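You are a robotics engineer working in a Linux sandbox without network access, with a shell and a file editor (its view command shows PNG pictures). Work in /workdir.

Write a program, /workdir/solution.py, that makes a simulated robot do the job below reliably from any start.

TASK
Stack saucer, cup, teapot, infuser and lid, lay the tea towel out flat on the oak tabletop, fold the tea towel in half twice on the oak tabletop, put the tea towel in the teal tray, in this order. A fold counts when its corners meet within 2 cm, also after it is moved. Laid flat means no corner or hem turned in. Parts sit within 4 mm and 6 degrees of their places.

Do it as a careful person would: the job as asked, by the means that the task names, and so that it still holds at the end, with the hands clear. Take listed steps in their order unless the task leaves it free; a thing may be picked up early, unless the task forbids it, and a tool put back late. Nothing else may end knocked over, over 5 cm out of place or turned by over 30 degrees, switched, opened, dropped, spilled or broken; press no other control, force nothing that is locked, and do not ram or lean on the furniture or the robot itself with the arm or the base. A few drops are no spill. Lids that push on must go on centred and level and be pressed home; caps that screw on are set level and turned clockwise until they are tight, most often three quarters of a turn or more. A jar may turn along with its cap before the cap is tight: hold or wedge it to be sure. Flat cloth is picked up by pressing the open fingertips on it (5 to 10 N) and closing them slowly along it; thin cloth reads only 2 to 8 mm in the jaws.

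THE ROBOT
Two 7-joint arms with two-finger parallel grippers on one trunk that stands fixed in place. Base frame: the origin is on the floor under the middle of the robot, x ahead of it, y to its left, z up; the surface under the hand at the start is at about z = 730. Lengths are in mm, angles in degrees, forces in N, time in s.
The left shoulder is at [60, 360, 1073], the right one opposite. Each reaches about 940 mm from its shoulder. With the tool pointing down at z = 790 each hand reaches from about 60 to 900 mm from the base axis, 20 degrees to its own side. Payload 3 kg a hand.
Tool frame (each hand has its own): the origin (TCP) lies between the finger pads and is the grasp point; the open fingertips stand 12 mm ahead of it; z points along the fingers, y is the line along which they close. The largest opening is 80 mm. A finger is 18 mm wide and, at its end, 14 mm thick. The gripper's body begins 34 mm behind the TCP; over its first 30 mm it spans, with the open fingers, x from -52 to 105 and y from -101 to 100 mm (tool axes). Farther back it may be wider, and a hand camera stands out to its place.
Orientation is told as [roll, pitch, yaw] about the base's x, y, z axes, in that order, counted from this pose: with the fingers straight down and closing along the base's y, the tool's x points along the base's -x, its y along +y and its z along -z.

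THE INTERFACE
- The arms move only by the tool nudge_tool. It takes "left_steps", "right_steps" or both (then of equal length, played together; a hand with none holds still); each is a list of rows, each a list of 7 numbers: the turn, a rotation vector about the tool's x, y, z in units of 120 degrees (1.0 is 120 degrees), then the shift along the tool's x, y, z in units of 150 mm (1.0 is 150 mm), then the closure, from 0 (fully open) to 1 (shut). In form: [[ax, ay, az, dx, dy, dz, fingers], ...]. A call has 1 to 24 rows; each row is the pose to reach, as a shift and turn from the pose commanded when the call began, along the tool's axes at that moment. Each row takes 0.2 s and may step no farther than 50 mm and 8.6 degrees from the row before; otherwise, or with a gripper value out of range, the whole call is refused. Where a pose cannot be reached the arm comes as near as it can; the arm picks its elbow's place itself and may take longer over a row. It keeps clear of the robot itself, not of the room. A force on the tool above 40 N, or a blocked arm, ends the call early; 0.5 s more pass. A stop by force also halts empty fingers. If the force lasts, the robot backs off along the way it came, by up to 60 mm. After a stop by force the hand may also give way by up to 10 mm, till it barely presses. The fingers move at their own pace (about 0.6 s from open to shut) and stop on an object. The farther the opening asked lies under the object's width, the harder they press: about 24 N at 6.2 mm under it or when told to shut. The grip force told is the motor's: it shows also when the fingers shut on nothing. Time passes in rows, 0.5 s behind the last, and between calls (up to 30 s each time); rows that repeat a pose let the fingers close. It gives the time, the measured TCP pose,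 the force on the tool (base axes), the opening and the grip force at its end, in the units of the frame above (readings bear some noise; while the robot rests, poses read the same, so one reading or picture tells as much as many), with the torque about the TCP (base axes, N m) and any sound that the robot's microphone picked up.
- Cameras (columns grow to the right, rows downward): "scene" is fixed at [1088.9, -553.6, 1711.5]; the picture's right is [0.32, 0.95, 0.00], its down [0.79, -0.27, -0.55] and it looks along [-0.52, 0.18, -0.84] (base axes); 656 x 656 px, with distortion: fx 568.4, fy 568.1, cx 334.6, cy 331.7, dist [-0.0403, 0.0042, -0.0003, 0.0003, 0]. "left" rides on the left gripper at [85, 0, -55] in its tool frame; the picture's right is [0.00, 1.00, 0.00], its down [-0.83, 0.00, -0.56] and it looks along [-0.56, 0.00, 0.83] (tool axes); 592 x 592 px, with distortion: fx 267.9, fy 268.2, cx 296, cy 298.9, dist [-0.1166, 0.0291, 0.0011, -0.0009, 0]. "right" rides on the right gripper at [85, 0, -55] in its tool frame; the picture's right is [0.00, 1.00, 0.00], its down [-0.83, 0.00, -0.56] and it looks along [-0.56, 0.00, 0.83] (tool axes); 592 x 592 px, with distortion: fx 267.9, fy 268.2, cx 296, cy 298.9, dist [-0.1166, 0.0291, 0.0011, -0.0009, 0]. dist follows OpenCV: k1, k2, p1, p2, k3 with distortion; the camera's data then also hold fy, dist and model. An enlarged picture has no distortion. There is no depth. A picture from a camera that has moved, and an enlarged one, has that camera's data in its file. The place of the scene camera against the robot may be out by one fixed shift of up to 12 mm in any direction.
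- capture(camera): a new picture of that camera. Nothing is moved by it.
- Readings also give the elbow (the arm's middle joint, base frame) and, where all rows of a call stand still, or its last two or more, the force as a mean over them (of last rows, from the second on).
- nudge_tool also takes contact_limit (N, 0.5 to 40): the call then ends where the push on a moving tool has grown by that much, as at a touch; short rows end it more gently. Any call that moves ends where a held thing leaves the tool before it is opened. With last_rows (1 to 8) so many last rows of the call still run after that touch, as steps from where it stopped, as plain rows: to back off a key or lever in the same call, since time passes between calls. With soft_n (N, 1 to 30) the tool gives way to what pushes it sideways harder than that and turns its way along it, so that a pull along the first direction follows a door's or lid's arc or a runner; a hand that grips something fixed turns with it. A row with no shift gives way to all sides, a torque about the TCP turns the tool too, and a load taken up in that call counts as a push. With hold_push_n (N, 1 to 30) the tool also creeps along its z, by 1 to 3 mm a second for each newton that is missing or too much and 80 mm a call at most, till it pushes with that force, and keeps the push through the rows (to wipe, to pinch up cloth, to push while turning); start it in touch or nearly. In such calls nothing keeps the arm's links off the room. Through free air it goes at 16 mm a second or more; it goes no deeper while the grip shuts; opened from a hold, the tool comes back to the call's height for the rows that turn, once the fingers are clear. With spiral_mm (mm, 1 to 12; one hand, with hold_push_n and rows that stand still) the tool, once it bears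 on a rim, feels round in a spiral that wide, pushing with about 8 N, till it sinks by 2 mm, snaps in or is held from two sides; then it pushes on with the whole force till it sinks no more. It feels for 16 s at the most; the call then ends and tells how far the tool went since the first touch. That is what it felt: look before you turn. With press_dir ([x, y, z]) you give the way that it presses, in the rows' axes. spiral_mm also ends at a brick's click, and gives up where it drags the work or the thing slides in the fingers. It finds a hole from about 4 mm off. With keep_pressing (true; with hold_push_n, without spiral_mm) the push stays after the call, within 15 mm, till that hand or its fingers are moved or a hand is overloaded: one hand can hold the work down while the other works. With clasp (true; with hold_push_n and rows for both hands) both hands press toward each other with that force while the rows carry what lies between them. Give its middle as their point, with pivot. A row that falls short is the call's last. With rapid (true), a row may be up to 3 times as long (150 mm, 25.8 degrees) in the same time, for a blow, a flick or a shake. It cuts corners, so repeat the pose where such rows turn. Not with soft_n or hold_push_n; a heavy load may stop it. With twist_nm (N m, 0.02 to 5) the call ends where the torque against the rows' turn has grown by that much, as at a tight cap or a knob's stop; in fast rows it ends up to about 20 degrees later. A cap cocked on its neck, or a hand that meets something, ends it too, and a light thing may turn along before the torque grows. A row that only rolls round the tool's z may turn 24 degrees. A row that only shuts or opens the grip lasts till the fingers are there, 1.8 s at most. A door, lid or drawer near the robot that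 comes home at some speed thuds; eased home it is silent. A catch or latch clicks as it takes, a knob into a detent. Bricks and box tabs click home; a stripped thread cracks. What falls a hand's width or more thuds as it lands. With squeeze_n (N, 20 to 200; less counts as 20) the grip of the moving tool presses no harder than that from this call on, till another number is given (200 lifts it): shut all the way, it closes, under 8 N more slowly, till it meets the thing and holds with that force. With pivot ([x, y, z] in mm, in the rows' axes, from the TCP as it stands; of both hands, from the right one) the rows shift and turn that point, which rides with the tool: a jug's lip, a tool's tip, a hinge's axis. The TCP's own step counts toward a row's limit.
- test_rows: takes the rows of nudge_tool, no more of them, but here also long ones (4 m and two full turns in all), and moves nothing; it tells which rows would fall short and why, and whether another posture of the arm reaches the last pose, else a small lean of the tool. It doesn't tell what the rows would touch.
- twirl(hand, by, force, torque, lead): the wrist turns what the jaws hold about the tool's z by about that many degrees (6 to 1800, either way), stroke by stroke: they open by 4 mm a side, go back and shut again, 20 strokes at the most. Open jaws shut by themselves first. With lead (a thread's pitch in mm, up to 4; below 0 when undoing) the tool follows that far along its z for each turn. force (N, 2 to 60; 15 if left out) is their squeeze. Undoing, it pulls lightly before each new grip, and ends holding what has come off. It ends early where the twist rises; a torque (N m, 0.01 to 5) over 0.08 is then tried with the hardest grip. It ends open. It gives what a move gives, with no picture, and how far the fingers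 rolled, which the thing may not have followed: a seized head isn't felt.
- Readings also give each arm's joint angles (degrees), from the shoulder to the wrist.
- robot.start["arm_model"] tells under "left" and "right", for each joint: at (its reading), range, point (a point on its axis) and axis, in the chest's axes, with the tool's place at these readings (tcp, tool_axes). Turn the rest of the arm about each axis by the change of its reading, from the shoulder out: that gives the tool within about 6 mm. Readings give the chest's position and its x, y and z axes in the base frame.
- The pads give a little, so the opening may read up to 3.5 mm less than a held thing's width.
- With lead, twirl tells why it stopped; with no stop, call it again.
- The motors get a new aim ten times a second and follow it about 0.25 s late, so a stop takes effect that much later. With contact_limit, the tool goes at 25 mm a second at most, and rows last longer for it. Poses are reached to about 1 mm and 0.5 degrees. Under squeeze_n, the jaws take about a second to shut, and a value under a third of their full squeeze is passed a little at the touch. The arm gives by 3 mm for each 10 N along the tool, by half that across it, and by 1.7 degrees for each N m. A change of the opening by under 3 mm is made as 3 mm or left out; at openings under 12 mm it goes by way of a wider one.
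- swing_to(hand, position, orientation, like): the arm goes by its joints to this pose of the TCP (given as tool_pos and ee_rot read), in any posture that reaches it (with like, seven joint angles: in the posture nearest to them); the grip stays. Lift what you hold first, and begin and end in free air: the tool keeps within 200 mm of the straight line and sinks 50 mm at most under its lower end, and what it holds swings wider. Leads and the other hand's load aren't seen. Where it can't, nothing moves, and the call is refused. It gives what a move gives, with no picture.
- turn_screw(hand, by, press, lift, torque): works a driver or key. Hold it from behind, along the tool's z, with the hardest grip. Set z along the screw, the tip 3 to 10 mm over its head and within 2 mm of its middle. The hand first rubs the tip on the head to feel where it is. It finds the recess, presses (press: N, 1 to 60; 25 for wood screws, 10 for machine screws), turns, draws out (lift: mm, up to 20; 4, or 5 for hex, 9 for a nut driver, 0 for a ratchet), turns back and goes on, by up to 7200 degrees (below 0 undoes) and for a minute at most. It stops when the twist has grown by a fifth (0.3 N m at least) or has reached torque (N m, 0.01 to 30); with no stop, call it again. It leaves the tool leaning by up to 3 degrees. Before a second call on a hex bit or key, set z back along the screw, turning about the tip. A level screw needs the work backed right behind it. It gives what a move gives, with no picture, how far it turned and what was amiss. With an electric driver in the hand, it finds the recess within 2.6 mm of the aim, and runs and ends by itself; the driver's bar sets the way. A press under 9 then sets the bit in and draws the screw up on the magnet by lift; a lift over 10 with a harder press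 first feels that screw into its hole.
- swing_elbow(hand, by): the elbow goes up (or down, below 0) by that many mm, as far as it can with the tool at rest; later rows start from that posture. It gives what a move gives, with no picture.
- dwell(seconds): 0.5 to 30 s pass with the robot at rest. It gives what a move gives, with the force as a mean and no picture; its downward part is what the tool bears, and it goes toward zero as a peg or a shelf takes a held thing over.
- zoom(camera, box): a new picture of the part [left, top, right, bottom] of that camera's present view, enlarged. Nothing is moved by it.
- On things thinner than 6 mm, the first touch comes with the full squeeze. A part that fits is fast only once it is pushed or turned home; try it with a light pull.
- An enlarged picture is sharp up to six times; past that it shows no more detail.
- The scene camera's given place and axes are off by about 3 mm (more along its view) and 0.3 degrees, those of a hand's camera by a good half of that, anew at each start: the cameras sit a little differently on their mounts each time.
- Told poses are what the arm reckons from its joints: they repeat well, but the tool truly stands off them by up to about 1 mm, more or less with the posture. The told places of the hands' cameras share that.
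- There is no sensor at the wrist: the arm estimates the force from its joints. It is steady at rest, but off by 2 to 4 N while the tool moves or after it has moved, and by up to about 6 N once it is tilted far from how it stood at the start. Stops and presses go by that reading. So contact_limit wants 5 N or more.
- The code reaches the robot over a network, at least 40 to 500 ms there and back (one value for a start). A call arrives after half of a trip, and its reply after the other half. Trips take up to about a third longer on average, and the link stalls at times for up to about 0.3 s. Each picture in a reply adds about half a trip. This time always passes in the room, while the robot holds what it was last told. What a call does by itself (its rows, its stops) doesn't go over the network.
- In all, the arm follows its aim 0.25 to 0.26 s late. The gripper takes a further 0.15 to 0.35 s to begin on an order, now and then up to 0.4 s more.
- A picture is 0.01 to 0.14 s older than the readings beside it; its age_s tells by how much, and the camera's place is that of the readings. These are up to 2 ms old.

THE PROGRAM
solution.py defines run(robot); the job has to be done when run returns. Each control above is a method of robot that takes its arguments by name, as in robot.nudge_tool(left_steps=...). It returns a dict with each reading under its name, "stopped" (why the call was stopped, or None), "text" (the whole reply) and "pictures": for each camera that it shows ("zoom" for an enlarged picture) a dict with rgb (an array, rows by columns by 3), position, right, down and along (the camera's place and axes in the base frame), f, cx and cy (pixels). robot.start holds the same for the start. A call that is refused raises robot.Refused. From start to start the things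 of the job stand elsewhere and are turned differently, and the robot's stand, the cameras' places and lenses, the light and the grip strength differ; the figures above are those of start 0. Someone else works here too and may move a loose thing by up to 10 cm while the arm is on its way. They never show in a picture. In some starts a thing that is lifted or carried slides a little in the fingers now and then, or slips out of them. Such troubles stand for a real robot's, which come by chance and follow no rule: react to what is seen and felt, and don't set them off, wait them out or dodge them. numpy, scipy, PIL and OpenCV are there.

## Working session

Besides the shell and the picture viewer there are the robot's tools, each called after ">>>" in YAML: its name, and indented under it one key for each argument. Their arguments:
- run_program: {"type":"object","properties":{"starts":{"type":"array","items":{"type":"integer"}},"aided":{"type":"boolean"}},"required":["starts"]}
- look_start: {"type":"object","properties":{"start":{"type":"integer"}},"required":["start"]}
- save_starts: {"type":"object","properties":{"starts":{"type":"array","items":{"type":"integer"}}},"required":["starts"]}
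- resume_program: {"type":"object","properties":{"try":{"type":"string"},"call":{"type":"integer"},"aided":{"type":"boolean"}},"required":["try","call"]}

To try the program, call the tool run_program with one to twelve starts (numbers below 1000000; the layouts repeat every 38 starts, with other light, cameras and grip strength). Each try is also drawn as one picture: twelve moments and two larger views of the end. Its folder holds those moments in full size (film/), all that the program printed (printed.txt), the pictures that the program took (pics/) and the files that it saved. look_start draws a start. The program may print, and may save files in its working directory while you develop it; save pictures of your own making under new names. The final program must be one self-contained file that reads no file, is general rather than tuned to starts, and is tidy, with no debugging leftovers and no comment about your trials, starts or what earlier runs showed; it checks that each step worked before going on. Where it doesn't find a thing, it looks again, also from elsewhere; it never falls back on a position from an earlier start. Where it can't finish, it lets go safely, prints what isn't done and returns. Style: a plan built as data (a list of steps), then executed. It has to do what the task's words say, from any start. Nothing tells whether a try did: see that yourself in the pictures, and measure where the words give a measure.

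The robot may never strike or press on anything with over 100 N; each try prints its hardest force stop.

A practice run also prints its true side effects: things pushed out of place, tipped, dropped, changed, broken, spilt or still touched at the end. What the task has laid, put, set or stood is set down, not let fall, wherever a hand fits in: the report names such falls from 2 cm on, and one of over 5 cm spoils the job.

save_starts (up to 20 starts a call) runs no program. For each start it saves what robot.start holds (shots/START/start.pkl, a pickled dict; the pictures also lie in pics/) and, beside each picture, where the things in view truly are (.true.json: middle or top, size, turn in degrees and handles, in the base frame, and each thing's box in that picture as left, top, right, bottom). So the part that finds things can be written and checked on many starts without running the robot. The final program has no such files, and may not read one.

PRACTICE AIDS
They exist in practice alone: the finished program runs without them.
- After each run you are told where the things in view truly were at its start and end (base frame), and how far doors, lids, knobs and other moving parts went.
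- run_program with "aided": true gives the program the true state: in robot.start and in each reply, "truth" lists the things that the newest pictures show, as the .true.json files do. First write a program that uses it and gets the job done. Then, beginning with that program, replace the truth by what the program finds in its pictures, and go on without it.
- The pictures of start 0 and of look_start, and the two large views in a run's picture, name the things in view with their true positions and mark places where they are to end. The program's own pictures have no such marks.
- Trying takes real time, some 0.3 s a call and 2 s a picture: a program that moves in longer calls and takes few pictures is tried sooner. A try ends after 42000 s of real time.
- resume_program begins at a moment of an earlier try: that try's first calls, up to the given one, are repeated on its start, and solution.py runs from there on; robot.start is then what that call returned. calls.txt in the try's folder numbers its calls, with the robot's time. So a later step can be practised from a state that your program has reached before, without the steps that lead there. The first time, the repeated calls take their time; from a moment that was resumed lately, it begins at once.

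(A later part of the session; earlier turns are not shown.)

```bash
cd /workdir; cat /tmp/cr.py; cat /tmp/full.py; cat /tmp/pk.py; grep -nE "MISS (fold|tray)" runs/072_start6{08,09,11,15}/log.txt | cut -c1-200
```

```text
# crops round the towel from saved pictures: cr.py cols size RUN:N ...
import sys,pickle,cv2,numpy as np
cols,size=int(sys.argv[1]),int(sys.argv[2]); ims=[]
for a in sys.argv[3:]:
    run,n=a.split(':'); f='/workdir/runs/%s/shots/%03d'%(run,int(n)); im=cv2.imread(f+'.png'); d=pickle.load(open(f+'.pkl','rb'))
    if d['control']=='capture' and d['camera']!='scene':
        x=im.astype(float); m=((np.log(x[...,1]+4)*2-np.log(x[...,0]+4)-np.log(x[...,2]+4))>0.7).astype(np.uint8)
        k,lab,st,_=cv2.connectedComponentsWithStats(m)
        if k>1:
            i=1+np.argmax(st[1:,4]); x0,y0,w,h=st[i,:4]; r=max(w,h)//2+14; cx,cy=x0+w//2,y0+h//2
            im=cv2.copyMakeBorder(im,400,400,400,400,0)[cy-r+400:cy+r+400,cx-r+400:cx+r+400]
    im=cv2.resize(im,(size,size),interpolation=cv2.INTER_CUBIC if im.shape[0]<size else cv2.INTER_AREA); cv2.putText(im,a[-9:],(4,16),0,0.5,(0,0,255),1); ims.append(im)
ims+=[np.zeros_like(ims[0])]*(-len(ims)%cols)
cv2.imwrite('/workdir/view/a.png',np.vstack([np.hstack(ims[i:i+cols]) for i in range(0,len(ims),cols)]))
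import sys,cv2,numpy as np
cols,size,run=int(sys.argv[1]),int(sys.argv[2]),sys.argv[3]; ims=[]
for n in sys.argv[4:]:
    im=cv2.resize(cv2.imread('/workdir/runs/%s/shots/%03d.png'%(run,int(n))),(size,size),interpolation=cv2.INTER_AREA); cv2.putText(im,n,(4,16),0,0.5,(0,0,255),1); ims.append(im)
ims+=[np.zeros_like(ims[0])]*(-len(ims)%cols)
cv2.imwrite('/workdir/view/a.png',np.vstack([np.hstack(ims[i:i+cols]) for i in range(0,len(ims),cols)]))
# features of all packets (fold 2 / tray checks)
import re,sys,glob,pickle,numpy as np,cv2
G={'__name__':'s'}; exec(compile(open('/workdir/solution.py').read(),'s','exec'),G); globals().update(G)
def load(d,n):
    P=pickle.load(open('%s/shots/%03d.pkl'%(d,n),'rb')); pic=dict(P['pic'],rgb=cv2.imread('%s/shots/%03d.png'%(d,n))[...,::-1])
    v=View(pic,80.0); 
    if P['cast'] is not None: v.tones-=P['cast']
    return v,P['truth']
out=[]
for d in sorted(sum((glob.glob('/workdir/runs/%s_start*'%r) for r in sys.argv[1:]),[])):
    st=int(d.split('start')[1]); c,a=POSES[st%38][:2]; tb=Frame((*c,0),a); caps=[]; step=''; w=None
    for l in open(d+'/log.txt'):
        m=re.match(r'#(\d+) capture (left|right)',l)
        if m: caps.append(int(m[1]))
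        if '> STEP' in l: step=l
        if '> MISS pinched' in l or '> MISS hem' in l: w=re.search(r' w (\[.*?\])',l)[1]
        m=re.match(r'   > fold (\[.*?\]) (\[.*?\]) (\S+) (\[.*?\])',l)
        if m and min(eval(m[4]))<175 and max(eval(m[4]))<240:
            vs,Ts=zip(*[load(d,n) for n in caps[-2:]]); o=Outline(vs,tb); C=np.array(Ts[-1]['tea towel']['own_corners'],float)
            out.append(dict(run=d[-12:],n=caps[-1],o=o.rim,area=o.area,C=C,ang=float(m[3])+a,tray='teal' in step,w=w))
pickle.dump(out,open('/tmp/pk.pkl','wb')); print(len(out))
runs/072_start608/log.txt:470:   > MISS fold [[-1,137,1],[1,-140,1],[-3,-137,2],[2,139,2]] f1 [4,5] max 279 top 14 w [] t 658.9
runs/072_start608/log.txt:524:   > MISS fold [[-4,0,3],[-5,2,2],[8,-1,1],[1,0,4]] f1 [5,14] max 13 top 22 w [] t 731.3
runs/072_start608/log.txt:577:   > MISS tray [[-3,0,7],[-2,1,5],[7,-4,5],[-2,4,9]] f1 [5,10] max 12 top 29 w [] t 790.3
runs/072_start608/log.txt:580:   > MISS fold [[-3,0,7],[-2,1,5],[7,-4,5],[-1,4,9]] f1 [5,10] max 12 top 29 w [] t 790.3
runs/072_start608/log.txt:773:   > MISS fold [[-3,141,2],[-3,-135,1],[3,-140,1],[3,134,1]] f1 [9,8] max 281 top 16 w [] t 1039.0
runs/072_start608/log.txt:870:   > MISS fold [[-6,-2,6],[9,-1,1],[-1,2,1],[-2,2,2]] f1 [7,11] max 15 top 19 w [] t 1174.0
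runs/072_start608/log.txt:920:   > MISS tray [[-4,-2,10],[8,-2,5],[-1,3,5],[-2,1,6]] f1 [5,10] max 13 top 25 w [] t 1231.7
runs/072_start608/log.txt:923:   > MISS fold [[-4,-2,10],[8,-2,5],[-1,3,5],[-2,1,6]] f1 [5,10] max 13 top 25 w [] t 1231.7
runs/072_start608/log.txt:1109:   > MISS fold [[-3,143,1],[-2,-135,2],[5,-142,4],[-1,133,1]] f1 [10,10] max 285 top 17 w [] t 1504.9
runs/072_start609/log.txt:328:   > MISS fold [[-3,-137,2],[-3,139,3],[4,137,1],[1,-139,1]] f1 [5,8] max 278 top 14 w [] t 442.4
runs/072_start609/log.txt:383:   > MISS fold [[7,-2,1],[-2,-4,6],[-5,4,3],[-1,3,2]] f1 [10,9] max 13 top 18 w [] t 524.4
runs/072_start609/log.txt:432:   > MISS tray [[9,-4,5],[-3,-1,11],[-4,3,6],[-2,2,5]] f1 [13,6] max 14 top 21 w [] t 585.4
runs/072_start609/log.txt:435:   > MISS fold [[9,-4,5],[-3,-1,11],[-4,3,6],[-2,2,5]] f1 [13,6] max 14 top 21 w [] t 585.4
runs/072_start609/log.txt:626:   > MISS fold [[4,140,1],[0,-137,1],[-2,-140,4],[-2,136,1]] f1 [7,5] max 280 top 8 w [] t 861.0
runs/072_start609/log.txt:753:   > MISS fold [[-4,0,2],[-2,3,1],[9,1,1],[-2,-4,3]] f1 [4,11] max 12 top 21 w [] t 1073.3
runs/072_start609/log.txt:797:   > MISS fold [[-7,0,3],[-5,3,1],[8,1,1],[4,-4,5]] f1 [12,13] max 15 top 21 w [] t 1129.6
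runs/072_start609/log.txt:822:   > MISS fold [[-7,0,3],[-6,3,1],[8,1,1],[6,-4,6]] f1 [14,14] max 15 top 22 w [] t 1157.1
runs/072_start609/log.txt:983:   > MISS fold [[-2,-137,2],[-3,138,2],[4,138,1],[1,-139,1]] f1 [4,7] max 277 top 12 w [] t 1375.3
runs/072_start611/log.txt:332:   > MISS fold [[0,-137,2],[-1,137,3],[0,138,1],[2,-138,1]] f1 [2,2] max 276 top 7 w [] t 508.2
runs/072_start611/log.txt:371:   > MISS fold [[9,-1,1],[-1,-1,5],[-6,1,3],[-2,2,1]] f1 [11,6] max 15 top 18 w [] t 574.3
runs/072_start611/log.txt:422:   > MISS tray [[9,0,5],[-1,0,10],[-6,0,8],[-3,0,6]] f1 [11,5] max 14 top 20 w [] t 643.8
runs/072_start611/log.txt:425:   > MISS fold [[9,0,5],[-1,0,10],[-6,0,8],[-3,0,6]] f1 [11,5] max 14 top 20 w [] t 643.8
runs/072_start611/log.txt:629:   > MISS fold [[4,-141,1],[3,135,1],[-3,141,2],[-4,-134,1]] f1 [11,9] max 282 top 16 w [] t 958.5
runs/072_start611/log.txt:669:   > MISS fold [[-8,4,3],[-5,5,5],[2,-6,4],[11,-3,1]] f1 [20,12] max 20 top 22 w [] t 1021.6
runs/072_start611/log.txt:712:   > MISS fold [[-9,4,4],[-5,4,5],[4,-5,4],[10,-2,1]] f1 [20,12] max 20 top 22 w [] t 1085.3
runs/072_start615/log.txt:334:   > MISS fold [[3,137,1],[0,-140,1],[-1,-135,2],[-2,138,5]] f1 [6,5] max 278 top 14 w [] t 413.2
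runs/072_start615/log.txt:372:   > MISS fold [[-9,-1,1],[14,4,3],[1,1,1],[-7,-4,5]] f1 [5,13] max 23 top 19 w [] t 464.5
runs/072_start615/log.txt:422:   > MISS tray [[-6,0,5],[7,3,7],[7,-3,5],[-7,0,9]] f1 [4,6] max 15 top 24 w [] t 529.6
runs/072_start615/log.txt:425:   > MISS fold [[-6,1,5],[7,2,7],[7,-4,5],[-7,1,9]] f1 [4,6] max 15 top 24 w [] t 529.6
runs/072_start615/log.txt:783:   > MISS fold [[-3,-135,9],[-2,139,1],[4,135,1],[1,-140,1]] f1 [10,7] max 279 top 13 w [] t 1009.7
runs/072_start615/log.txt:889:   > MISS fold [[21,-52,1],[-6,-23,1],[-52,35,3],[37,40,1]] f1 [94,74] max 114 top 45 w [] t 1171.5
```

```bash
cd /workdir; for s in 608:524 609:383 611:371 611:669 615:372 609:753; do st=${s%%:*}; ln=${s##*:}; sed -n "1,${ln}p" runs/072_start$st/log.txt | grep -E "^#[0-9]+ capture (left|right)" | tail -1 | awk -v st=$st '{print "072_start" st ":" substr($1,2)}'; done > /tmp/l.txt; cat /tmp/l.txt; python /tmp/cr.py 3 440 $(cat /tmp/l.txt)
```

```text
072_start608:410
072_start609:291
072_start611:283
072_start611:510
072_start615:276
072_start609:583
```

View /workdir/view/a.png

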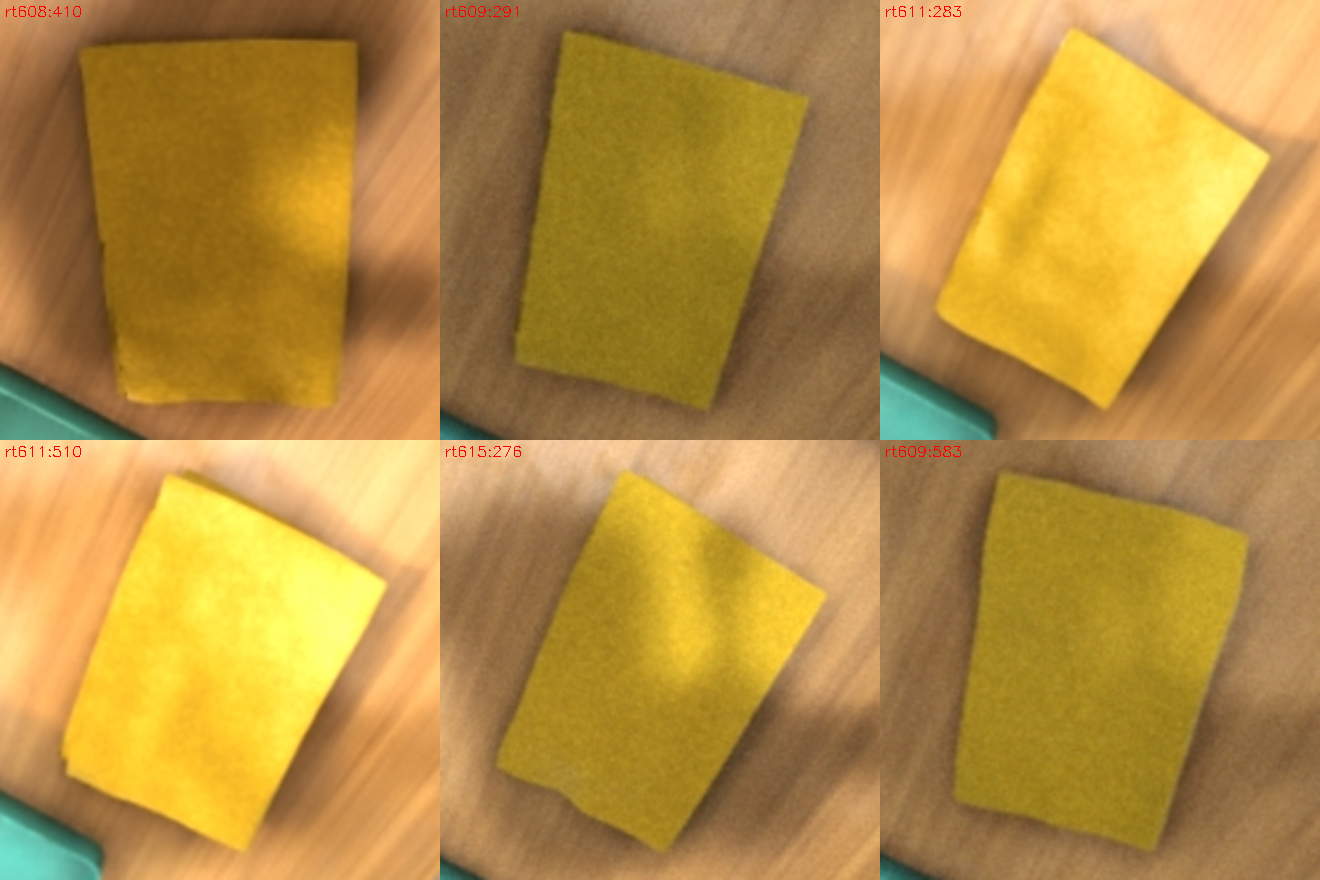

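```bash
cd /workdir; cat /tmp/f2.py; ls runs | sed 's/_start.*//' | uniq -c | tail -22 | paste -sd' '; python /tmp/f2.py 064 066 067 068 069 070 071 072 2>&1 | tail -50 | cut -c1-200
```

```text
import sys,re,glob,json,numpy as np
R=[]
for f in sorted(sum((glob.glob('/workdir/runs/%s_start*/log.txt'%r) for r in sys.argv[1:]),[])):
    inner=None; tilt=""
    for l in open(f):
        if l.startswith('#'): n=int(l[1:].split()[0])
        if '> tilt' in l: tilt=l.split('tilt')[1].strip()
        m=re.search(r'MISS (pinched|fold) (\[\[.*?\]\]).* w (\[.*?\])',l)
        if not m: continue
        C=np.array(json.loads(m[2]))
        if m[1]=='pinched':
            P=C; w=m[3]
            if abs(C[:,0]).max()>160: inner=C[:,0]>0; P=None
            continue
        if P is None or inner is None or abs(C).max()>45: P=None; continue
        bot=P[:,0]>0; idx=[np.flatnonzero((bot==b)&(inner==i)) for b,i in ((1,0),(1,1),(0,1),(0,0))]
        if all(len(i)==1 for i in idx):
            idx=[i[0] for i in idx]; u=C[idx,0]; pu=np.abs(P[idx,0]); sp=np.linalg.norm(C[:,None]-C,axis=-1).max()
            print(f.split('runs/')[1][:12],n,'OB,IB,IT,OT u',u-u[2],'v',C[idx,1]-C[idx[2],1],'pinched |u|',pu,'sp %d'%sp,w,tilt); R.append(u-u[2])
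        P=None
R=np.array(R); print(R.mean(0).round(1),R.std(0).round(1),np.median(R,0))
      1 057       1 058       1 059       1 060       1 061      12 062      12 063      12 064       4 065       4 066       5 067       5 068      12 069       1 070       1 071      12 072       1 073       1 074       1 075       1 076       1 077       1 078
Traceback (most recent call last):
  File "/tmp/f2.py", line 15, in <module>
    if P is None or inner is None or abs(C).max()>45: P=None; continue
       ^
NameError: name 'P' is not defined
```

```bash
cd /workdir; python /tmp/f2.py 069 070 071 072 2>&1 | tail -50 | cut -c1-170; cat dev/e43.py | head -40; grep -h LAY runs/07[3-7]_start620/log.txt | cut -c1-150
```

```text
069_start571 341 OB,IB,IT,OT u [17  7  0  4] v [7 1 0 0] pinched |u| [121 119 121 120] sp 18 [6.2, 3.0] 
069_start573 391 OB,IB,IT,OT u [16 11  0  1] v [-11  -4   0  -5] pinched |u| [121 120 122 119] sp 19 [4.6, 4.1] 
069_start573 677 OB,IB,IT,OT u [21  4  0  3] v [-7 -2  0 -3] pinched |u| [116 121 118 119] sp 22 [3.0, 3.5] 
069_start577 323 OB,IB,IT,OT u [28  6  0 11] v [ 4 -8  0  3] pinched |u| [119 117 119 117] sp 28 [3.4, 4.6] 
069_start577 554 OB,IB,IT,OT u [16  5  0  2] v [-6  1  0 -4] pinched |u| [123 121 124 120] sp 17 [4.6, 5.3] 
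069_start577 759 OB,IB,IT,OT u [ 8  3  0 -7] v [ 3 -2  0 -1] pinched |u| [121 118 122 117] sp 17 [3.8, 4.6] 
069_start579 277 OB,IB,IT,OT u [16  3  0  0] v [-9 -3  0 -8] pinched |u| [120 119 122 117] sp 18 [3.8, 3.4] 
069_start579 865 OB,IB,IT,OT u [17  4  0  3] v [-15 -21   0  -4] pinched |u| [119 120 120 119] sp 22 [6.1, 3.8] 
069_start582 679 OB,IB,IT,OT u [19  3  0 -2] v [-9 -1  0 -6] pinched |u| [118 121 118 121] sp 22 [3.9, 4.3] 
069_start596 551 OB,IB,IT,OT u [24 12  0 -4] v [-7  0  0  0] pinched |u| [113 117 112 119] sp 29 [5.5, 3.1] 
069_start596 863 OB,IB,IT,OT u [18 16  0 -2] v [-4  0  0 -5] pinched |u| [114 112 112 113] sp 20 [3.5, 3.1] 
072_start608 411 OB,IB,IT,OT u [12 -1  0  5] v [-1  2  0  0] pinched |u| [119 122 120 122] sp 13 [3.7, 3.2] 35.00 (35.28 34.65)
072_start608 680 OB,IB,IT,OT u [11  1  0 -4] v [-3  0  0 -4] pinched |u| [115 120 115 119] sp 15 [3.2, 3.7] 35.00 (35.20 34.69)
072_start609 292 OB,IB,IT,OT u [12  4  0  3] v [-6 -1  0 -8] pinched |u| [118 120 118 120] sp 13 [4.1, 4.6] 35.00 (34.74 34.74)
072_start609 584 OB,IB,IT,OT u [13  2  0  2] v [ 1  3  0 -4] pinched |u| [117 120 120 118] sp 13 [3.4, 4.1] 35.00 (34.71 34.71)
072_start610 751 OB,IB,IT,OT u [  6 -14   0   4] v [ -3   1   0 -10] pinched |u| [113 125 118 120] sp 21 [3.8, 3.1] 35.00 (34.74 34.74)
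072_start611 284 OB,IB,IT,OT u [15  4  0  5] v [-2  1  0 -2] pinched |u| [118 121 121 118] sp 15 [6.5, 6.7] 35.00 (34.76 34.76)
072_start611 511 OB,IB,IT,OT u [16 -3  0  7] v [ -8  -1   0 -11] pinched |u| [115 123 119 120] sp 20 [3.8, 3.1] 35.00 (34.81 34.81)
072_start615 277 OB,IB,IT,OT u [10 23  0  2] v [ 2  5  0 -3] pinched |u| [116 116 116 117] sp 23 [3.4, 3.4] 35.00 (34.78 34.78)
072_start617 345 OB,IB,IT,OT u [22 -1  0  7] v [20  5  0 -5] pinched |u| [112 122 116 117] sp 30 [3.4, 3.8] 35.00 (34.75 32.41)
072_start617 584 OB,IB,IT,OT u [39  3  0  7] v [-15   0   0  -6] pinched |u| [104 122 112 113] sp 41 [3.6, 3.1] 35.00 (34.73 32.40)
072_start617 859 OB,IB,IT,OT u [41  2  0 10] v [-16  -1   0 -10] pinched |u| [104 126 114 116] sp 44 [3.4, 3.1] 35.00 (34.73 32.40)
072_start620 522 OB,IB,IT,OT u [14 -1  0 15] v [  1   1   0 -10] pinched |u| [112 123 116 119] sp 19 [3.8, 3.0] 35.00 (34.72 34.72)
072_start623 903 OB,IB,IT,OT u [26  0  0  2] v [-17  -6   0  -4] pinched |u| [104 123 113 114] sp 31 [3.3, 4.4] 35.00 (34.69 34.69)
072_start634 296 OB,IB,IT,OT u [16  5  0 15] v [ 0  2  0 -2] pinched |u| [121 119 124 116] sp 16 [3.4, 3.3] 35.00 (34.79 34.79)
072_start634 511 OB,IB,IT,OT u [39  1  0 20] v [-27  12   0 -25] pinched |u| [ 88 122 111  98] sp 54 [7.8, 3.6] 35.00 (34.68 34.68)
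072_start634 932 OB,IB,IT,OT u [18  2  0 11] v [0 3 0 5] pinched |u| [116 120 121 115] sp 18 [5.0, 4.3] 35.00 (34.70 34.70)
072_start640 316 OB,IB,IT,OT u [17  2  0  9] v [-8  0  0 -8] pinched |u| [120 119 120 118] sp 18 [4.5, 3.4] 35.00 (34.71 34.71)
072_start640 703 OB,IB,IT,OT u [15  5  0  7] v [-4  2  0 -6] pinched |u| [121 116 122 116] sp 15 [3.8, 3.4] 35.00 (34.74 34.74)
072_start640 967 OB,IB,IT,OT u [ 7 -2  0 12] v [-1 -7  0  5] pinched |u| [110 111 112 108] sp 18 [5.2, 4.3] 35.00 (34.70 34.70)
[18.3  3.5  0.   4.9] [8.7 6.2 0.  6. ] [16.  3.  0.  4.]

RUN = int(re.search(r'(\d+)_start', os.getcwd()).group(1))
def run(robot):
    try:
        job = Job(robot); JOB.append(job); setup(job); rig = job.rig
        rig.gap = dict(left=54.0, right=54.0)
        poses = {h: (rig.aim[h][0] - UP * 60.0, rig.aim[h][1]) for h in HANDS}
        C0 = np.array(truth(rig, 'tea towel')['own_corners'], float); C = C0.mean(0)
        hem, cre = sorted(HANDS, key=lambda h: norm(poses[h][0] - C))
        job.crease = heading(poses[cre][0] - poses[hem][0])
        h = 70.0
        miss(job, 'before')
        pinch(job, {cre: poses[cre]}, TWO_LAYERS)
        p = rig.aim[cre][0]; toward = -bearing(job.crease)
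        rig.play([{cre: (p + UP * h + toward * (180.0 - np.sqrt(180.0 ** 2 - h ** 2)),)}], step=20.0, persist=2)
        pinch(job, {hem: poses[hem]}, replace(TWO_LAYERS, push=9.0)); miss(job, 'hem')
        rig.play([{cre: (p + UP * 20.0,), hem: (rig.aim[hem][0] + UP * 20.0,)}], step=20.0, persist=2)
        line0 = heading(poses['right'][0] - poses['left'][0])
        pull = 3.0
        A = fold_path(120.0, 85.0)
        B = ((170.0, 150.0), (160.0, 127.0), (140.0, 112.0), (60.0, 72.0), (0.0, 27.0), (-45.0, 35.0))
        for tilt, path, step in ((35.0, A, 28.0), (0.0, A, 28.0), (60.0, A, 28.0), (-35.0, A, 28.0), (75.0, A, 28.0), (50.0, A, 48.0), (50.0, B, 28.0), (35.0, A, 28.0)):
            try: lay, tilt = plan_fold(job, SECOND_FOLD.size[0], path, partial(boarding_cost, job), tilt)
            except Stuck: note('NOWAY', tilt); continue
            line = rig.aim["right"][0] - rig.aim["left"][0]
            lift = {hand: (p + unit(line) * side * pull / 2, yaw) for side, (hand, (p, yaw)) in zip((-1, 1), raised(job, HANDS, 155.0).items())}
            *stages, tipping = lay.stages(norm(line) + pull, path); pull = 0.0
            convey(job, [lift] + stages[:1], 28.0, tilt * lay.side)
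            def report(what):
                C = np.array(truth(rig, 'tea towel')['own_corners'], float); L = Frame(C.mean(0), lay.onward()).local(C)
                bot = (C0 - C0.mean(0)) @ bearing(line0 - 90.0 * lay.side) > 0; outer = (np.arange(4) < 2) == (C0[:2, 2].sum() > C0[2:, 2].sum())
                idx = [np.flatnonzero((bot == b) & (outer == o))[0] for b, o in ((1, 1), (1, 0), (0, 0), (0, 1))]
                log('   > RES', what, tilt, int(lay.side), step, path is A, 'u', (L[idx, 0] - L[idx[2], 0]).round(), 'v', (L[idx, 1] - L[idx[2], 1]).round(), 'z', (L[idx, 2] - L[idx[2], 2]).round(), 'sp', int(norm(C[:, None] - C).max()), [rig.width(h) for h in HANDS])
            rig.call('dwell', seconds=1.0); rig.capture('scene'); report('hang')
            rig.play(legs_through(job, [stages[0]] + stages[1:], tilt * lay.side)[1:], step=step, persist=4, slack=28.0)
            rig.capture('scene'); report('down')
        release(job, HANDS, 24.0, [tipping]); rig.capture('scene'); report('released')
        job.crease = float(lay.onward()); job.towel = lay.at(0.0, 55.0)
        job.outline = see_towel(job, closely=True); frame, size = job.outline.box(job.crease)
        for v in (-60.0, 0.0, 60.0):
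```

```bash
cd /workdir; for r in 073 074 075 076 077; do echo == $r; grep -hE "> (pinch|RES|MISS hem)" runs/${r}_start620/log.txt | sed -E 's/TRUE.*//; s/\[\[.*\]\]//' | cut -c1-110 | head -9; done; grep -n "" runs/078_start620/calls.txt | sed -n 300,322p | cut -c1-200
```

```text
== 073
   > pinch 1.50 ((4.00 36.70)) 
   > pinch 1.50 ((6.50 6.20)) 
   > MISS hem  f1 [6,15] max 236 top 78 w [3.8, 6.5] t 521.8
== 074
   > pinch 1.50 ((2.20 34.60)) 
   > pinch 1.50 ((7.00 5.20)) 
   > MISS hem  f1 [7,3] max 242 top 68 w [2.2, 7.0] t 523.9
== 075
   > pinch 1.50 ((2.20 37.20)) 
   > pinch 1.50 ((3.50 37.00)) 
   > MISS hem  f1 [4,6] max 242 top 108 w [2.2, 3.5] t 517.2
== 076
   > pinch 1.50 ((2.20 29.50)) 
   > pinch 1.50 ((4.50 32.60)) 
   > MISS hem  f1 [5,12] max 235 top 86 w [2.2, 4.5] t 517.3
   > RES hang 35.0 -1 28.0 True u [16.  5.  0.  1.] v [-1.  4.  0. -2.] z [ 5.  2.  0. 34.] sp 34 [2.2, 4.0]
   > RES down 35.0 -1 28.0 True u [13.  5.  0. 28.] v [ 5.  9.  0. -6.] z [-1. -1.  0. -1.] sp 28 [2.2, 4.0]
   > RES hang 0.0 -1 28.0 True u [11.  4.  0. -6.] v [ 1.  3.  0. -8.] z [ 8.  2.  0. 28.] sp 30 [2.2, 4.0]
   > RES down 0.0 -1 28.0 True u [21.  6.  0. 25.] v [-1.  6.  0. -6.] z [-1. -1.  0.  0.] sp 25 [2.2, 4.0]
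   > RES hang 60.0 1 28.0 True u [ -5.   3.   0. -26.] v [11.  6.  0.  4.] z [19. -5.  0.  9.] sp 32 [2.2, 4.0
   > RES down 60.0 1 28.0 True u [31. -1.  0.  9.] v [16.  5.  0.  6.] z [-1. -2.  0.  4.] sp 34 [2.2, 4.0]
== 077
   > pinch 1.50 ((2.20 36.70)) 
   > RES down 12  53.8 0.0 746.4
   > RES gap 40 14  38.5 0.3 746.4
   > RES gap 30 16  30.5 0.0 746.4
   > RES gap 20 18  20.0 0.0 746.3
   > RES risen 21  20.2 0.4 747.1
   > RES gap 13 23  13.5 0.5 747.4
   > RES gap 1 25  5.0 36.8 748.1
   > RES up 20 27  5.0 37.1 767.1
300:300 499.7 s nudge_tool
301:301 501.3 s nudge_tool
302:302 502.1 s nudge_tool
303:303 504.7 s nudge_tool
304:304 506.1 s nudge_tool
305:305 506.9 s nudge_tool
306:306 509.0 s nudge_tool
307:307 513.8 s nudge_tool
308:308 514.6 s nudge_tool
309:309 515.7 s nudge_tool
310:310 516.5 s nudge_tool
311:311 519.2 s nudge_tool
312:312 520.8 s nudge_tool
313:313 520.9 s capture
314:314 523.3 s nudge_tool
315:315 523.4 s capture
316:316 525.2 s nudge_tool
317:317 525.3 s capture
318:318 527.2 s nudge_tool
319:319 527.3 s capture
320:320 528.1 s test_rows
321:321 535.4 s nudge_tool
322:322 537.8 s nudge_tool
```

```bash
cd /workdir; ls runs/078_start620 runs/078_start620/film runs/078_start620/shots | head -50; python /tmp/full.py 3 440 078_start620 17 19 21 23 $(ls runs/078_start620/shots | grep png | sed 's/.png//' | tail -3 | head -2)
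```

```text
runs/078_start620:
calls.txt
film
film.png
log.txt
pics
printed.txt
shots
solution.py

runs/078_start620/film:
00_491s.png
01_491s.png
02_519s.png
03_519s.png
04_538s.png
05_538s.png
06_549s.png
07_549s.png
08_560s.png
09_560s.png
10_560s.png
11_560s.png

runs/078_start620/shots:
017.pkl
017.png
019.pkl
019.png
021.pkl
021.png
023.pkl
023.png
027.pkl
027.png
033.pkl
033.png
038.pkl
038.png
```

View /workdir/view/a.png

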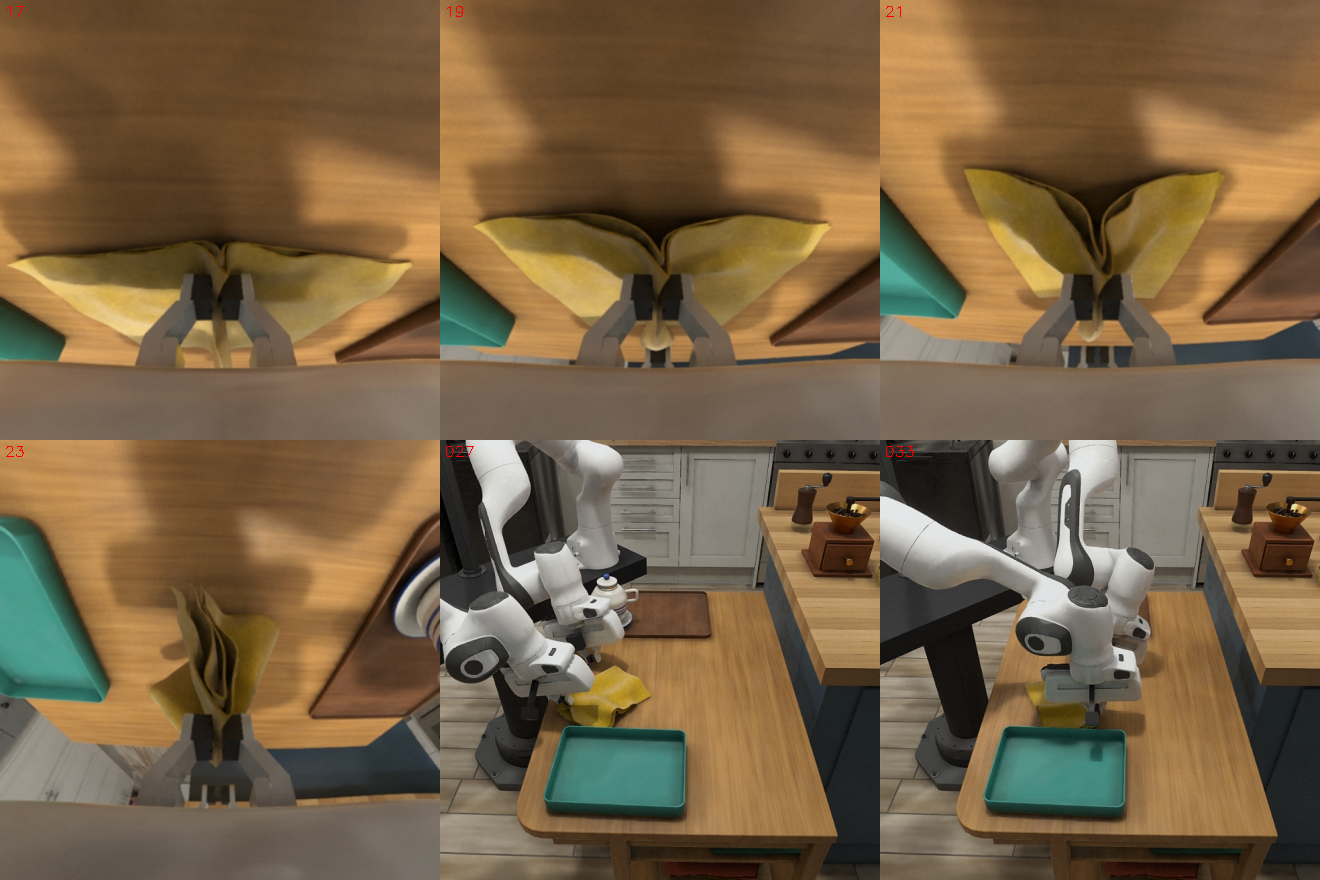

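```bash
cd /workdir; for d in runs/069_start* runs/072_start*; do awk -v d=${d##*/} '/VARIANT/{v=$3} /> reach/{r=$0} /> pinch/{p=$3" "$4" "$5} /> MISS fold/{match($0,/max [0-9]+/); f=substr($0,RSTART,RLENGTH)} /MISS scoop/{match($0,/max [0-9]+/); m=substr($0,RSTART,RLENGTH); match(r,/\(\(.*/); print d, v, "before", f, "after", m, p, substr(r,RSTART,50)} /MISS tray/{match($0,/max [0-9]+/); print "      tray", substr($0,RSTART,RLENGTH)}' $d/log.txt; done | cut -c1-130
```

```text
069_start571 B before max 18 after max 18 5.30 ((5.10 5.30)) ((r [-60.0, -140.8] -179.96 0.08))
      tray max 14
069_start573 B before max 20 after max 19 5.30 ((4.60 27.90)) ((r [-75.8, -89.4] 15.19 10.00))
      tray max 12
069_start573 A before max 22 after max 22 12.00 ((13.70 5.90)) ((r [-78.9, -80.3] 15.14 10.00))
      tray max 17
069_start577 B before max 28 after max 26 12.00 ((12.90 5.60)) ((r [-34.0, -140.5] -2.91 0.08))
      tray max 35
069_start577 B before max 17 after max 18 5.30 ((4.90 25.00)) ((r [-33.7, -140.8] -3.10 0.08))
      tray max 12
069_start577 A before max 17 after max 21 12.00 ((14.10 8.20)) ((r [-34.5, -138.6] -0.17 0.08))
      tray max 48
069_start579 B before max 17 after max 17 5.30 ((5.30 18.20)) ((r [-74.4, -89.7] 15.33 10.00))
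      tray max 10
069_start582 A before max 21 after max 22 8.60 ((8.60 4.10)) ((r [-125.5, -100.2] -0.04 0.08))
      tray max 18
069_start596 A before max 29 after max 25 12.00 ((13.30 8.60)) ((l [-100.0, -101.7] 2.80 0.08))
      tray max 16
069_start596 B before max 20 after max 20 8.60 ((9.00 6.10)) ((l [-103.6, -108.2] -0.08 0.08))
      tray max 17
072_start608 A before max 13 after max 13 2.00 ((3.60 6.80)) ((r [-63.9, -146.3] -1.73 0.08))
      tray max 12
072_start608 B before max 15 after max 15 5.30 ((5.30 13.70)) ((r [-69.6, -141.0] -4.32 10.00))
      tray max 13
072_start609 B before max 13 after max 14 5.30 ((5.50 17.80)) ((r [-61.3, -140.1] -179.78 0.08))
      tray max 14
072_start609 A before max 12 after max 15 2.00 ((2.10 30.90)) ((r [-59.7, -143.5] -178.26 0.08))
072_start609 A before max 15 after max 15 2.00 ((2.10 31.30)) ((r [-56.6, -157.2] 2.04 10.00))
072_start610 A before max 22 after max 23 2.00 ((2.10 0.10)) ((r [-108.4, -128.6] 3.00 0.08))
072_start610 A before max 22 after max 23 2.00 ((2.10 0.00)) ((r [-107.5, -130.7] 2.68 0.08))
072_start610 A before max 23 after max 24 2.00 ((2.10 0.00)) ((r [-106.5, -142.2] 2.23 0.08))
072_start611 B before max 15 after max 16 2.00 ((4.20 10.10)) ((r [-58.0, -137.2] -182.12 0.08))
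      tray max 14
072_start611 A before max 20 after max 19 2.00 ((0.80 0.10)) ((r [-58.3, -141.2] -182.08 0.08))
072_start615 B before max 23 after max 24 5.30 ((5.30 14.40)) ((r [-29.1, -138.8] -2.88 0.08))
      tray max 15
072_start617 B before max 30 after max 29 2.00 ((7.50 0.10)) ((r [-94.2, -134.5] 1.41 0.08))
072_start617 B before max 29 after max 29 2.00 ((1.20 0.10)) ((r [-92.3, -141.0] 3.14 0.08))
072_start617 B before max 41 after max 41 2.00 ((2.10 40.10)) ((r [-90.1, -134.9] 2.64 0.08))
072_start617 B before max 43 after max 43 2.00 ((2.10 40.10)) ((r [-91.6, -135.7] 0.99 0.08))
072_start617 B before max 43 after max 42 2.00 ((2.10 40.20)) ((r [-93.0, -143.8] 0.16 0.08))
072_start623 B before max 31 after max 33 2.00 ((1.90 42.10)) ((r [-67.0, -137.1] -181.40 0.08))
072_start623 B before max 33 after max 33 2.00 ((1.90 41.90)) ((r [-66.2, -144.4] -1.21 0.08))
072_start623 B before max 33 after max 33 2.00 ((1.90 41.90)) ((r [-66.0, -152.0] -181.15 0.08))
072_start634 A before max 15 after max 35 5.30 ((5.20 10.60)) ((l [-92.6, -143.5] -180.30 0.08))
      tray max 36
072_start634 A before max 18 after max 18 5.30 ((5.20 6.30)) ((l [-92.4, -142.9] -179.18 0.08))
      tray max 19
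072_start640 A before max 18 after max 16 2.00 ((3.20 5.10)) ((r [-105.4, -145.7] 5.04 10.00))
072_start640 A before max 18 after max 17 2.00 ((3.10 0.10)) ((r [-107.7, -153.0] 2.37 10.00))
072_start640 A before max 16 after max 15 2.00 ((4.70 8.50)) ((r [-105.4, -141.1] 5.67 30.00))
      tray max 10
072_start640 B before max 18 after max 21 2.00 ((1.40 0.00)) ((r [-102.6, -138.1] 6.67 30.00))
072_start640 B before max 21 after max 21 2.00 ((2.00 0.00)) ((r [-99.5, -149.5] 7.96 20.00))
```

```bash
cd /workdir; grep -h "> flat" runs/072_start612/log.txt | cut -c1-250; echo; cat /tmp/ac3.py; cat /tmp/sub.py; grep -n "TEA_TRAY_RIM\b.*=\|TRAY_RIM.*=\|TRAY_HALF.*=" dev/*.py | head -5; grep -n "def outside" -A6 dev/sight.py
```

```text
   > flat [-79.4, -13.9, 0.0] 0.29 [397.0, 271.0] [3.7, 3.6, 9.0, 5.4] 6.26 [4.7, 3.7, 5.6, 3.6] TRUE[[-279,-147,1],[-280,123,1],[114,127,1],[115,-147,1]] 1.0
   > flat [-79.5, -11.6, 0.0] -0.12 [397.4, 271.0] [4.2, 0.4, 8.0, 14.4] 10.77 [3.7, 0.9, 5.8, 14.4] TRUE[[-278,127,6],[-279,-143,1],[115,-148,1],[100,107,20]] 1.0
   > flat [-75.8, -10.9, 0.0] 0.35 [398.4, 272.7] [4.8, 1.3, 8.8, 15.0] 11.78 [4.3, 0.3, 5.9, 14.5] TRUE[[-276,127,5],[-273,-145,1],[120,-146,1],[103,109,20]] 1.0
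   > flat [-78.3, -19.4, 0.0] 0.68 [397.6, 273.4] [5.3, 1.0, 6.8, 15.7] 12.29 [5.1, 1.2, 4.1, 14.8] TRUE[[-280,117,6],[-275,-154,2],[119,-153,1],[98,100,15]] 0.99
   > flat [-80.3, -11.0, 0.0] -1.29 [396.7, 273.3] [3.1, 2.4, 7.1, 15.9] 12.55 [2.9, 2.6, 6.8, 14.4] TRUE[[-277,130,4],[-281,-138,9],[111,-150,1],[97,101,15]] 1.0
   > flat [-79.6, -16.4, 0.0] 0.48 [396.7, 272.7] [4.3, 1.0, 3.0, 16.3] 13.17 [3.9, 1.6, 1.9, 14.8] TRUE[[-280,121,4],[-276,-148,8],[118,-151,4],[94,101,15]] 0.98
   > flat [-75.5, -9.9, 0.0] 1.37 [396.1, 266.8] [6.6, 9.8, 6.4, 16.4] 12.91 [5.3, 3.3, 4.2, 15.3] TRUE[[-273,98,1],[-272,-138,6],[122,-145,4],[97,107,15]] 0.96
   > flat [-79.6, -14.2, 0.0] -0.30 [397.4, 270.9] [3.1, 3.2, 5.7, 16.0] 11.95 [3.3, 4.6, 4.1, 13.0] TRUE[[-279,123,1],[-277,-144,9],[117,-151,1],[96,103,15]] 1.0
   > flat [-80.6, -8.2, 0.0] -1.02 [397.4, 272.2] [1.1, 1.0, 1.2, 16.6] 13.57 [1.5, 1.2, 1.2, 15.3] TRUE[[-278,134,4],[-282,-138,9],[113,-147,8],[95,103,14]] 1.0

import re,sys,glob,pickle,numpy as np
G={'__name__':'s'}; exec(compile(open('/workdir/solution.py').read(),'s','exec'),G); globals().update(G)
class J: pass
for lay in (4,0,32):
    G['START']=lay; job=J(); job.placings={}; setup(job)
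    print('layout',lay)
    for v in (60,80,100,120):
        row=[]
        for u in (-130,-110,-90,-73,-50,-30,0,40,90):
            best=(-99,0)
            for yaw,lean in product((90,270,81,99,261,279),np.arange(-40,41,5.)):
                ax=tool_axes(yaw,lean); p=at_height(job.table.at(u,v),TABLE_Z+14)
                if strain(hand:='left',p,ax)>25: continue
                B=posed_balls('left',p,ax); r=clear_of_china(job,B-UP*BALLS[:,None],BALLS).min()
                best=max(best,(int(r),int(abs(lean))))
            row.append('%4d/%2d'%best)
        print(v,*row)
def sub(f, old, new):
    s=open('/workdir/dev/'+f).read(); assert s.count(old)==1,(f,old,s.count(old)); open('/workdir/dev/'+f,'w').write(s.replace(old,new))
def cut(f, a, b, new):
    s=open('/workdir/dev/'+f).read(); i=s.index(a); j=s.index(b,i) if b else len(s); open('/workdir/dev/'+f,'w').write(s[:i]+new+s[j:])
dev/p11.py:5:    F=Frame(t['top'],t['yaw']+90); y=find_tray(views[1:],F,brownness,TEA_TRAY_HALF,TEA_TRAY_RIM); b=T['wooden tea tray']
dev/sight.py:6:TRAY_HALF = (125.0, 91.0)
dev/sight.py:7:TRAY_RIM = 35.0
dev/sight.py:9:TEA_TRAY_HALF = (175.0, 120.0)
dev/sight.py:10:TEA_TRAY_RIM = 14.0
28:    def outside(self, half, points):
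29-        """How far points lie outside a rectangle of these half sizes round the frame's centre."""
30-        return (np.abs(self.local(points)[..., :2]) - half).max(-1)
31-
32-    def grid(self, half_u, half_v, step, h=0.0):
33-        u, v = (np.arange(-round(half / step), round(half / step) + 1) * step for half in (half_u, half_v))
34-        return self.at(*np.meshgrid(u, v, indexing="ij"), h)
```

```bash
cd /workdir; cat dev/mock.py | head -120
```

```text
# smoke test of solution.py on a kinematics-free mock robot: python dev/mock.py START [-v]
import sys, pickle, json, inspect as insp, numpy as np, cv2, time
from scipy.spatial.transform import Rotation
G={'__name__':'sol'}; exec(compile(open('/workdir/solution.py').read(),'solution.py','exec'),G)
globals().update({k:G[k] for k in ('Frame','TOOL_DOWN','CAMERA_AT','CAMERA_AXES','UP','Placing','PARTS','bearing','norm','unit','at_height')})
N=int(sys.argv[1]); S=pickle.load(open('/workdir/shots/%d/start.pkl'%N,'rb')); T={}
for c in ('scene','left','right'):
    d=json.load(open('/workdir/shots/%d/pics/000_%s.true.json'%(N,c)))
    for t in (d if isinstance(d,list) else d['things']): T[t['name']]=t
t=T['oak tabletop']; TB=Frame(np.array(t.get('top',t.get('centre')),float),t['yaw']+90)
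def rect(u,v,a,b): return TB.at(u+np.array([-a,a,a,-a])/2,v+np.array([-b,-b,b,b])/2)
class Mock:
    class Refused(Exception): pass
    def __init__(s):
        s.start=dict(S,truth=list(T.values())); s.r={k:v for k,v in S.items() if k not in('pictures','truth')}; s.t=0; s.state='heap'; s.rounds=0; s.calls=0
        s.pose={h:(np.array(S[h+'_tool_pos'],float),Rotation.from_euler('xyz',S[h+'_ee_rot'],degrees=True).as_matrix()@TOOL_DOWN) for h in('left','right')}
    def reply(s,stopped=None,**k):
        for h,(p,a) in s.pose.items(): s.r[h+'_tool_pos']=p.round(2).tolist(); s.r[h+'_ee_rot']=Rotation.from_matrix(a@TOOL_DOWN).as_euler('xyz',degrees=True).round(2).tolist()
        s.r['time_s']=round(s.t,1); s.calls+=1; return dict(s.r,stopped=stopped,text='',**k)
    def frames(s): return {f.function:f.frame.f_locals for f in insp.stack(0)}
    def nudge_tool(s,**k):
        F=s.frames(); stopped=None
        for h in('left','right'):
            rows=k.get(h+'_steps')
            if not rows: continue
            R=np.array(rows); assert 1<=len(R)<=24 and R.shape[1]==7 and np.isfinite(R).all()
            assert norm(np.diff(np.vstack([np.zeros(3),R[:,3:6]*150]),axis=0)).max()<=(150.01 if k.get('rapid') else 50.01)
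            q=Rotation.from_rotvec(np.vstack([np.zeros(3),R[:,:3]*120]),degrees=True); d=(q[:-1].inv()*q[1:]).as_rotvec(degrees=True)
            assert np.all((norm(d)<(25.8 if k.get('rapid') else 8.61))|((norm(d[:,:2])<1e-3)&(norm(d)<24))),d
            p,a=s.pose[h]; r=R[-1].copy()
            if 'stretch' in F: stopped='touch'; r[3:6]*=max(0,1-(30 if F['stretch']['longest']>400 else 60)/2/norm(r[3:6]*150))
            if 'lower' in F and 'contact_limit' in k: stopped='touch'; r[3:6]*=1-F['lower']['beyond']/norm(r[3:6]*150)
            p,a=p+a@r[3:6]*150,a@q[-1].as_matrix()
            if 'hold_push_n' in k: p=at_height(p,744.)
            s.pose[h]=(p,a); w=80*(1-r[6]); part=next((f['part'] for f in F.values() if isinstance(f.get('part'),G['Part'])),None)
            s.r[h+'_width']=w if w>1 else part.jaws[1] if part and part.jaws else 2.0
            if 1<w<2.5: s.r[h+'_width']=4.3
            s.r[h+'_elbow']=G['posed_balls'](h,p,a)[8].tolist(); s.r[h+'_finger_force']=0.
            if 'lay_fold' in F: s.lay=(F['lay_fold'].get('lay'),0)
        s.t+=0.2*len(R)+0.8
        if 'release' in F and F['release']['hands']: s.dropped=s.pose[F['release']['hands'][0]][0]
        if 'spread' in F and 'stretch' in F: s.rounds+=1
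        for name in('spread','draw_onto_table','fold_across','fold_again','put_away'):
            if name in F and 'release' in F and 'move_folded' not in F: s.state=name
        return s.reply(stopped)
    def test_rows(s,**k):
        assert all(len(v)<=24 for v in k.values()); return {'text':''}
    def swing_to(s,**k): return s.reply()
    def swing_elbow(s,**k): return s.reply()
    def dwell(s,**k): return s.reply()
    def towel(s):
        F=s.frames()
        if 'take_next_corner' in F:
            f=F['take_next_corner']; tip=at_height(f['places'][max(f['places'])],730); p=at_height(f['held'],730); w=np.cross(UP,unit(p-tip))*np.sign(np.cross(p-tip,TB.u)[2])*150
            return np.array([tip,p,tip+w])
        J=G['JOB'][0]
        if 'spread' in F: return rect(-120,G['lane'](J),330,270)
        if 'gathered_width' in F: return F['gathered_width']['frame'].at(np.array([-99,99,99,-99]),np.array([-120,-120,120,120]))
        def fr(a,b): return Frame(J.towel,J.crease).at(np.array([-a,a,a,-a])/2,np.array([-b,-b,b,b])/2)
        if s.state=='draw_onto_table' and s.rounds==1: return np.array([TB.at(-276,-160),TB.at(60,-160),TB.at(116,-100),TB.at(116,110),TB.at(-276,110)])
        if s.state=='fold_across' or (s.state=='fold_again' and 'bring_within_reach' in F): return fr(199,275)
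        if s.state=='fold_again': return fr(140,198)
        if s.state=='put_away': return G['tray_frame'](J).at(np.array([-99,99,99,-99]),np.array([-70,-70,70,70]))
        if s.state=='heap': return TB.at([-70,-105,-20,80,-10],[30,-75,-40,100,70])
        return rect(-120,G['lane'](J),340,270) if s.state=='spread' else rect(-80,G['lane'](J),397,273)
    def capture(s,camera,name=None):
        pic=dict(S['pictures'][camera])
        if camera!='scene':
            p,a=s.pose[camera]; ax=CAMERA_AXES@a.T; pic.update(position=p+a@CAMERA_AT,right=ax[0],down=ax[1],along=ax[2])
        n=pic['rgb'].shape[0]; px=np.stack(np.meshgrid(np.arange(n),np.arange(n)),-1).reshape(-1,1,2).astype(np.float32)
        xy=cv2.undistortPoints(px,np.array([[pic['f'],0,pic['cx']],[0,pic['fy'],pic['cy']],[0,0,1]]),np.array(pic['dist'],float))[:,0]
        ray=np.c_[xy,np.ones(len(xy))]@np.array([pic['right'],pic['down'],pic['along']]); o=np.array(pic['position'])
        rgb=np.full((n*n,3),90,np.uint8)
        for poly,h,col in((rect(0,0,572,840),0,(185,144,98)),(rect(-71,278,350,240),14,(150,95,62)),(rect(-80,-300,250,182),35,(50,125,125)),(s.towel(),2,(190,200,70))):
            P=o+ray*((730+h-o[2])/np.minimum(ray[:,2:],-1e-3)); m=np.zeros((1500,1500),np.uint8)
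            cv2.fillPoly(m,[((poly[:,:2]+[200,900])*16).astype(np.int32)],1,shift=4); ij=np.clip(np.round(P[:,:2]+[200,900]),0,1499).astype(int)
            rgb[m[ij[:,1],ij[:,0]]>0]=col
        F=s.frames()
        if 'take_lowest_corner' in F:
            top=s.pose[F['take_lowest_corner']['holder']][0]; L=400 if F['take_short_edge']['count']==0 else 450; tip=top+[40,-30,-L]
            V=G['View'](dict(pic,rgb=np.zeros((n,n,3),np.uint8))); m=np.full((n,n,3),90,np.uint8)
            for poly in ([tip,tip+[60,60,80],tip+[0,0,200],tip+[-60,-60,80]],): cv2.fillPoly(m,[V.project(np.array(poly)).astype(np.int32)],(190,200,70))
            rgb=m
        pic['rgb']=rgb.reshape(n,n,3); return s.reply(pictures={name or camera:pic})
    def zoom(s,camera,box): return s.capture(camera,'zoom')
AT=[(-176,230),(-41,230),(47,307),(-106,353),(-193,353)]
G['search_parts']=lambda views,parts,table,taken=():{p:Placing(TB.at(*AT[PARTS.index(p)],4.),UP) for p in parts}
G['handle_heading']=lambda v,p,pl: pl.handle or TB.angle+90
G['fit_part']=lambda v,p,g,search=6.:(Placing(g.foot.copy(),g.axis,g.handle),0.7)
G['mark_match']=lambda *a,**k:0.9
G['study']=lambda job:None; G['START']=N; G['LOOP']=False; G['LIMIT']=900
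if 'log' in G:
    cv2.imwrite=lambda *a:None; G['os'].makedirs=lambda *a,**k:None; G['open']=lambda *a:open('/dev/null','wb')
    G['log']=lambda *a: print(*[(str(x)[-700:] if 'Traceback' in str(x) else str(x))[:1500 if 'Traceback' in str(x) else 200] for x in a]) if '-v' in sys.argv or any(k in ' '.join(map(str,a)) for k in('FAILED','Traceback')) else None
m=Mock(); t=time.time(); G['run'](m); print(N,'state',m.state,'sim s',round(m.t),'calls',m.calls,'cpu %.0f'%(time.time()-t))
```

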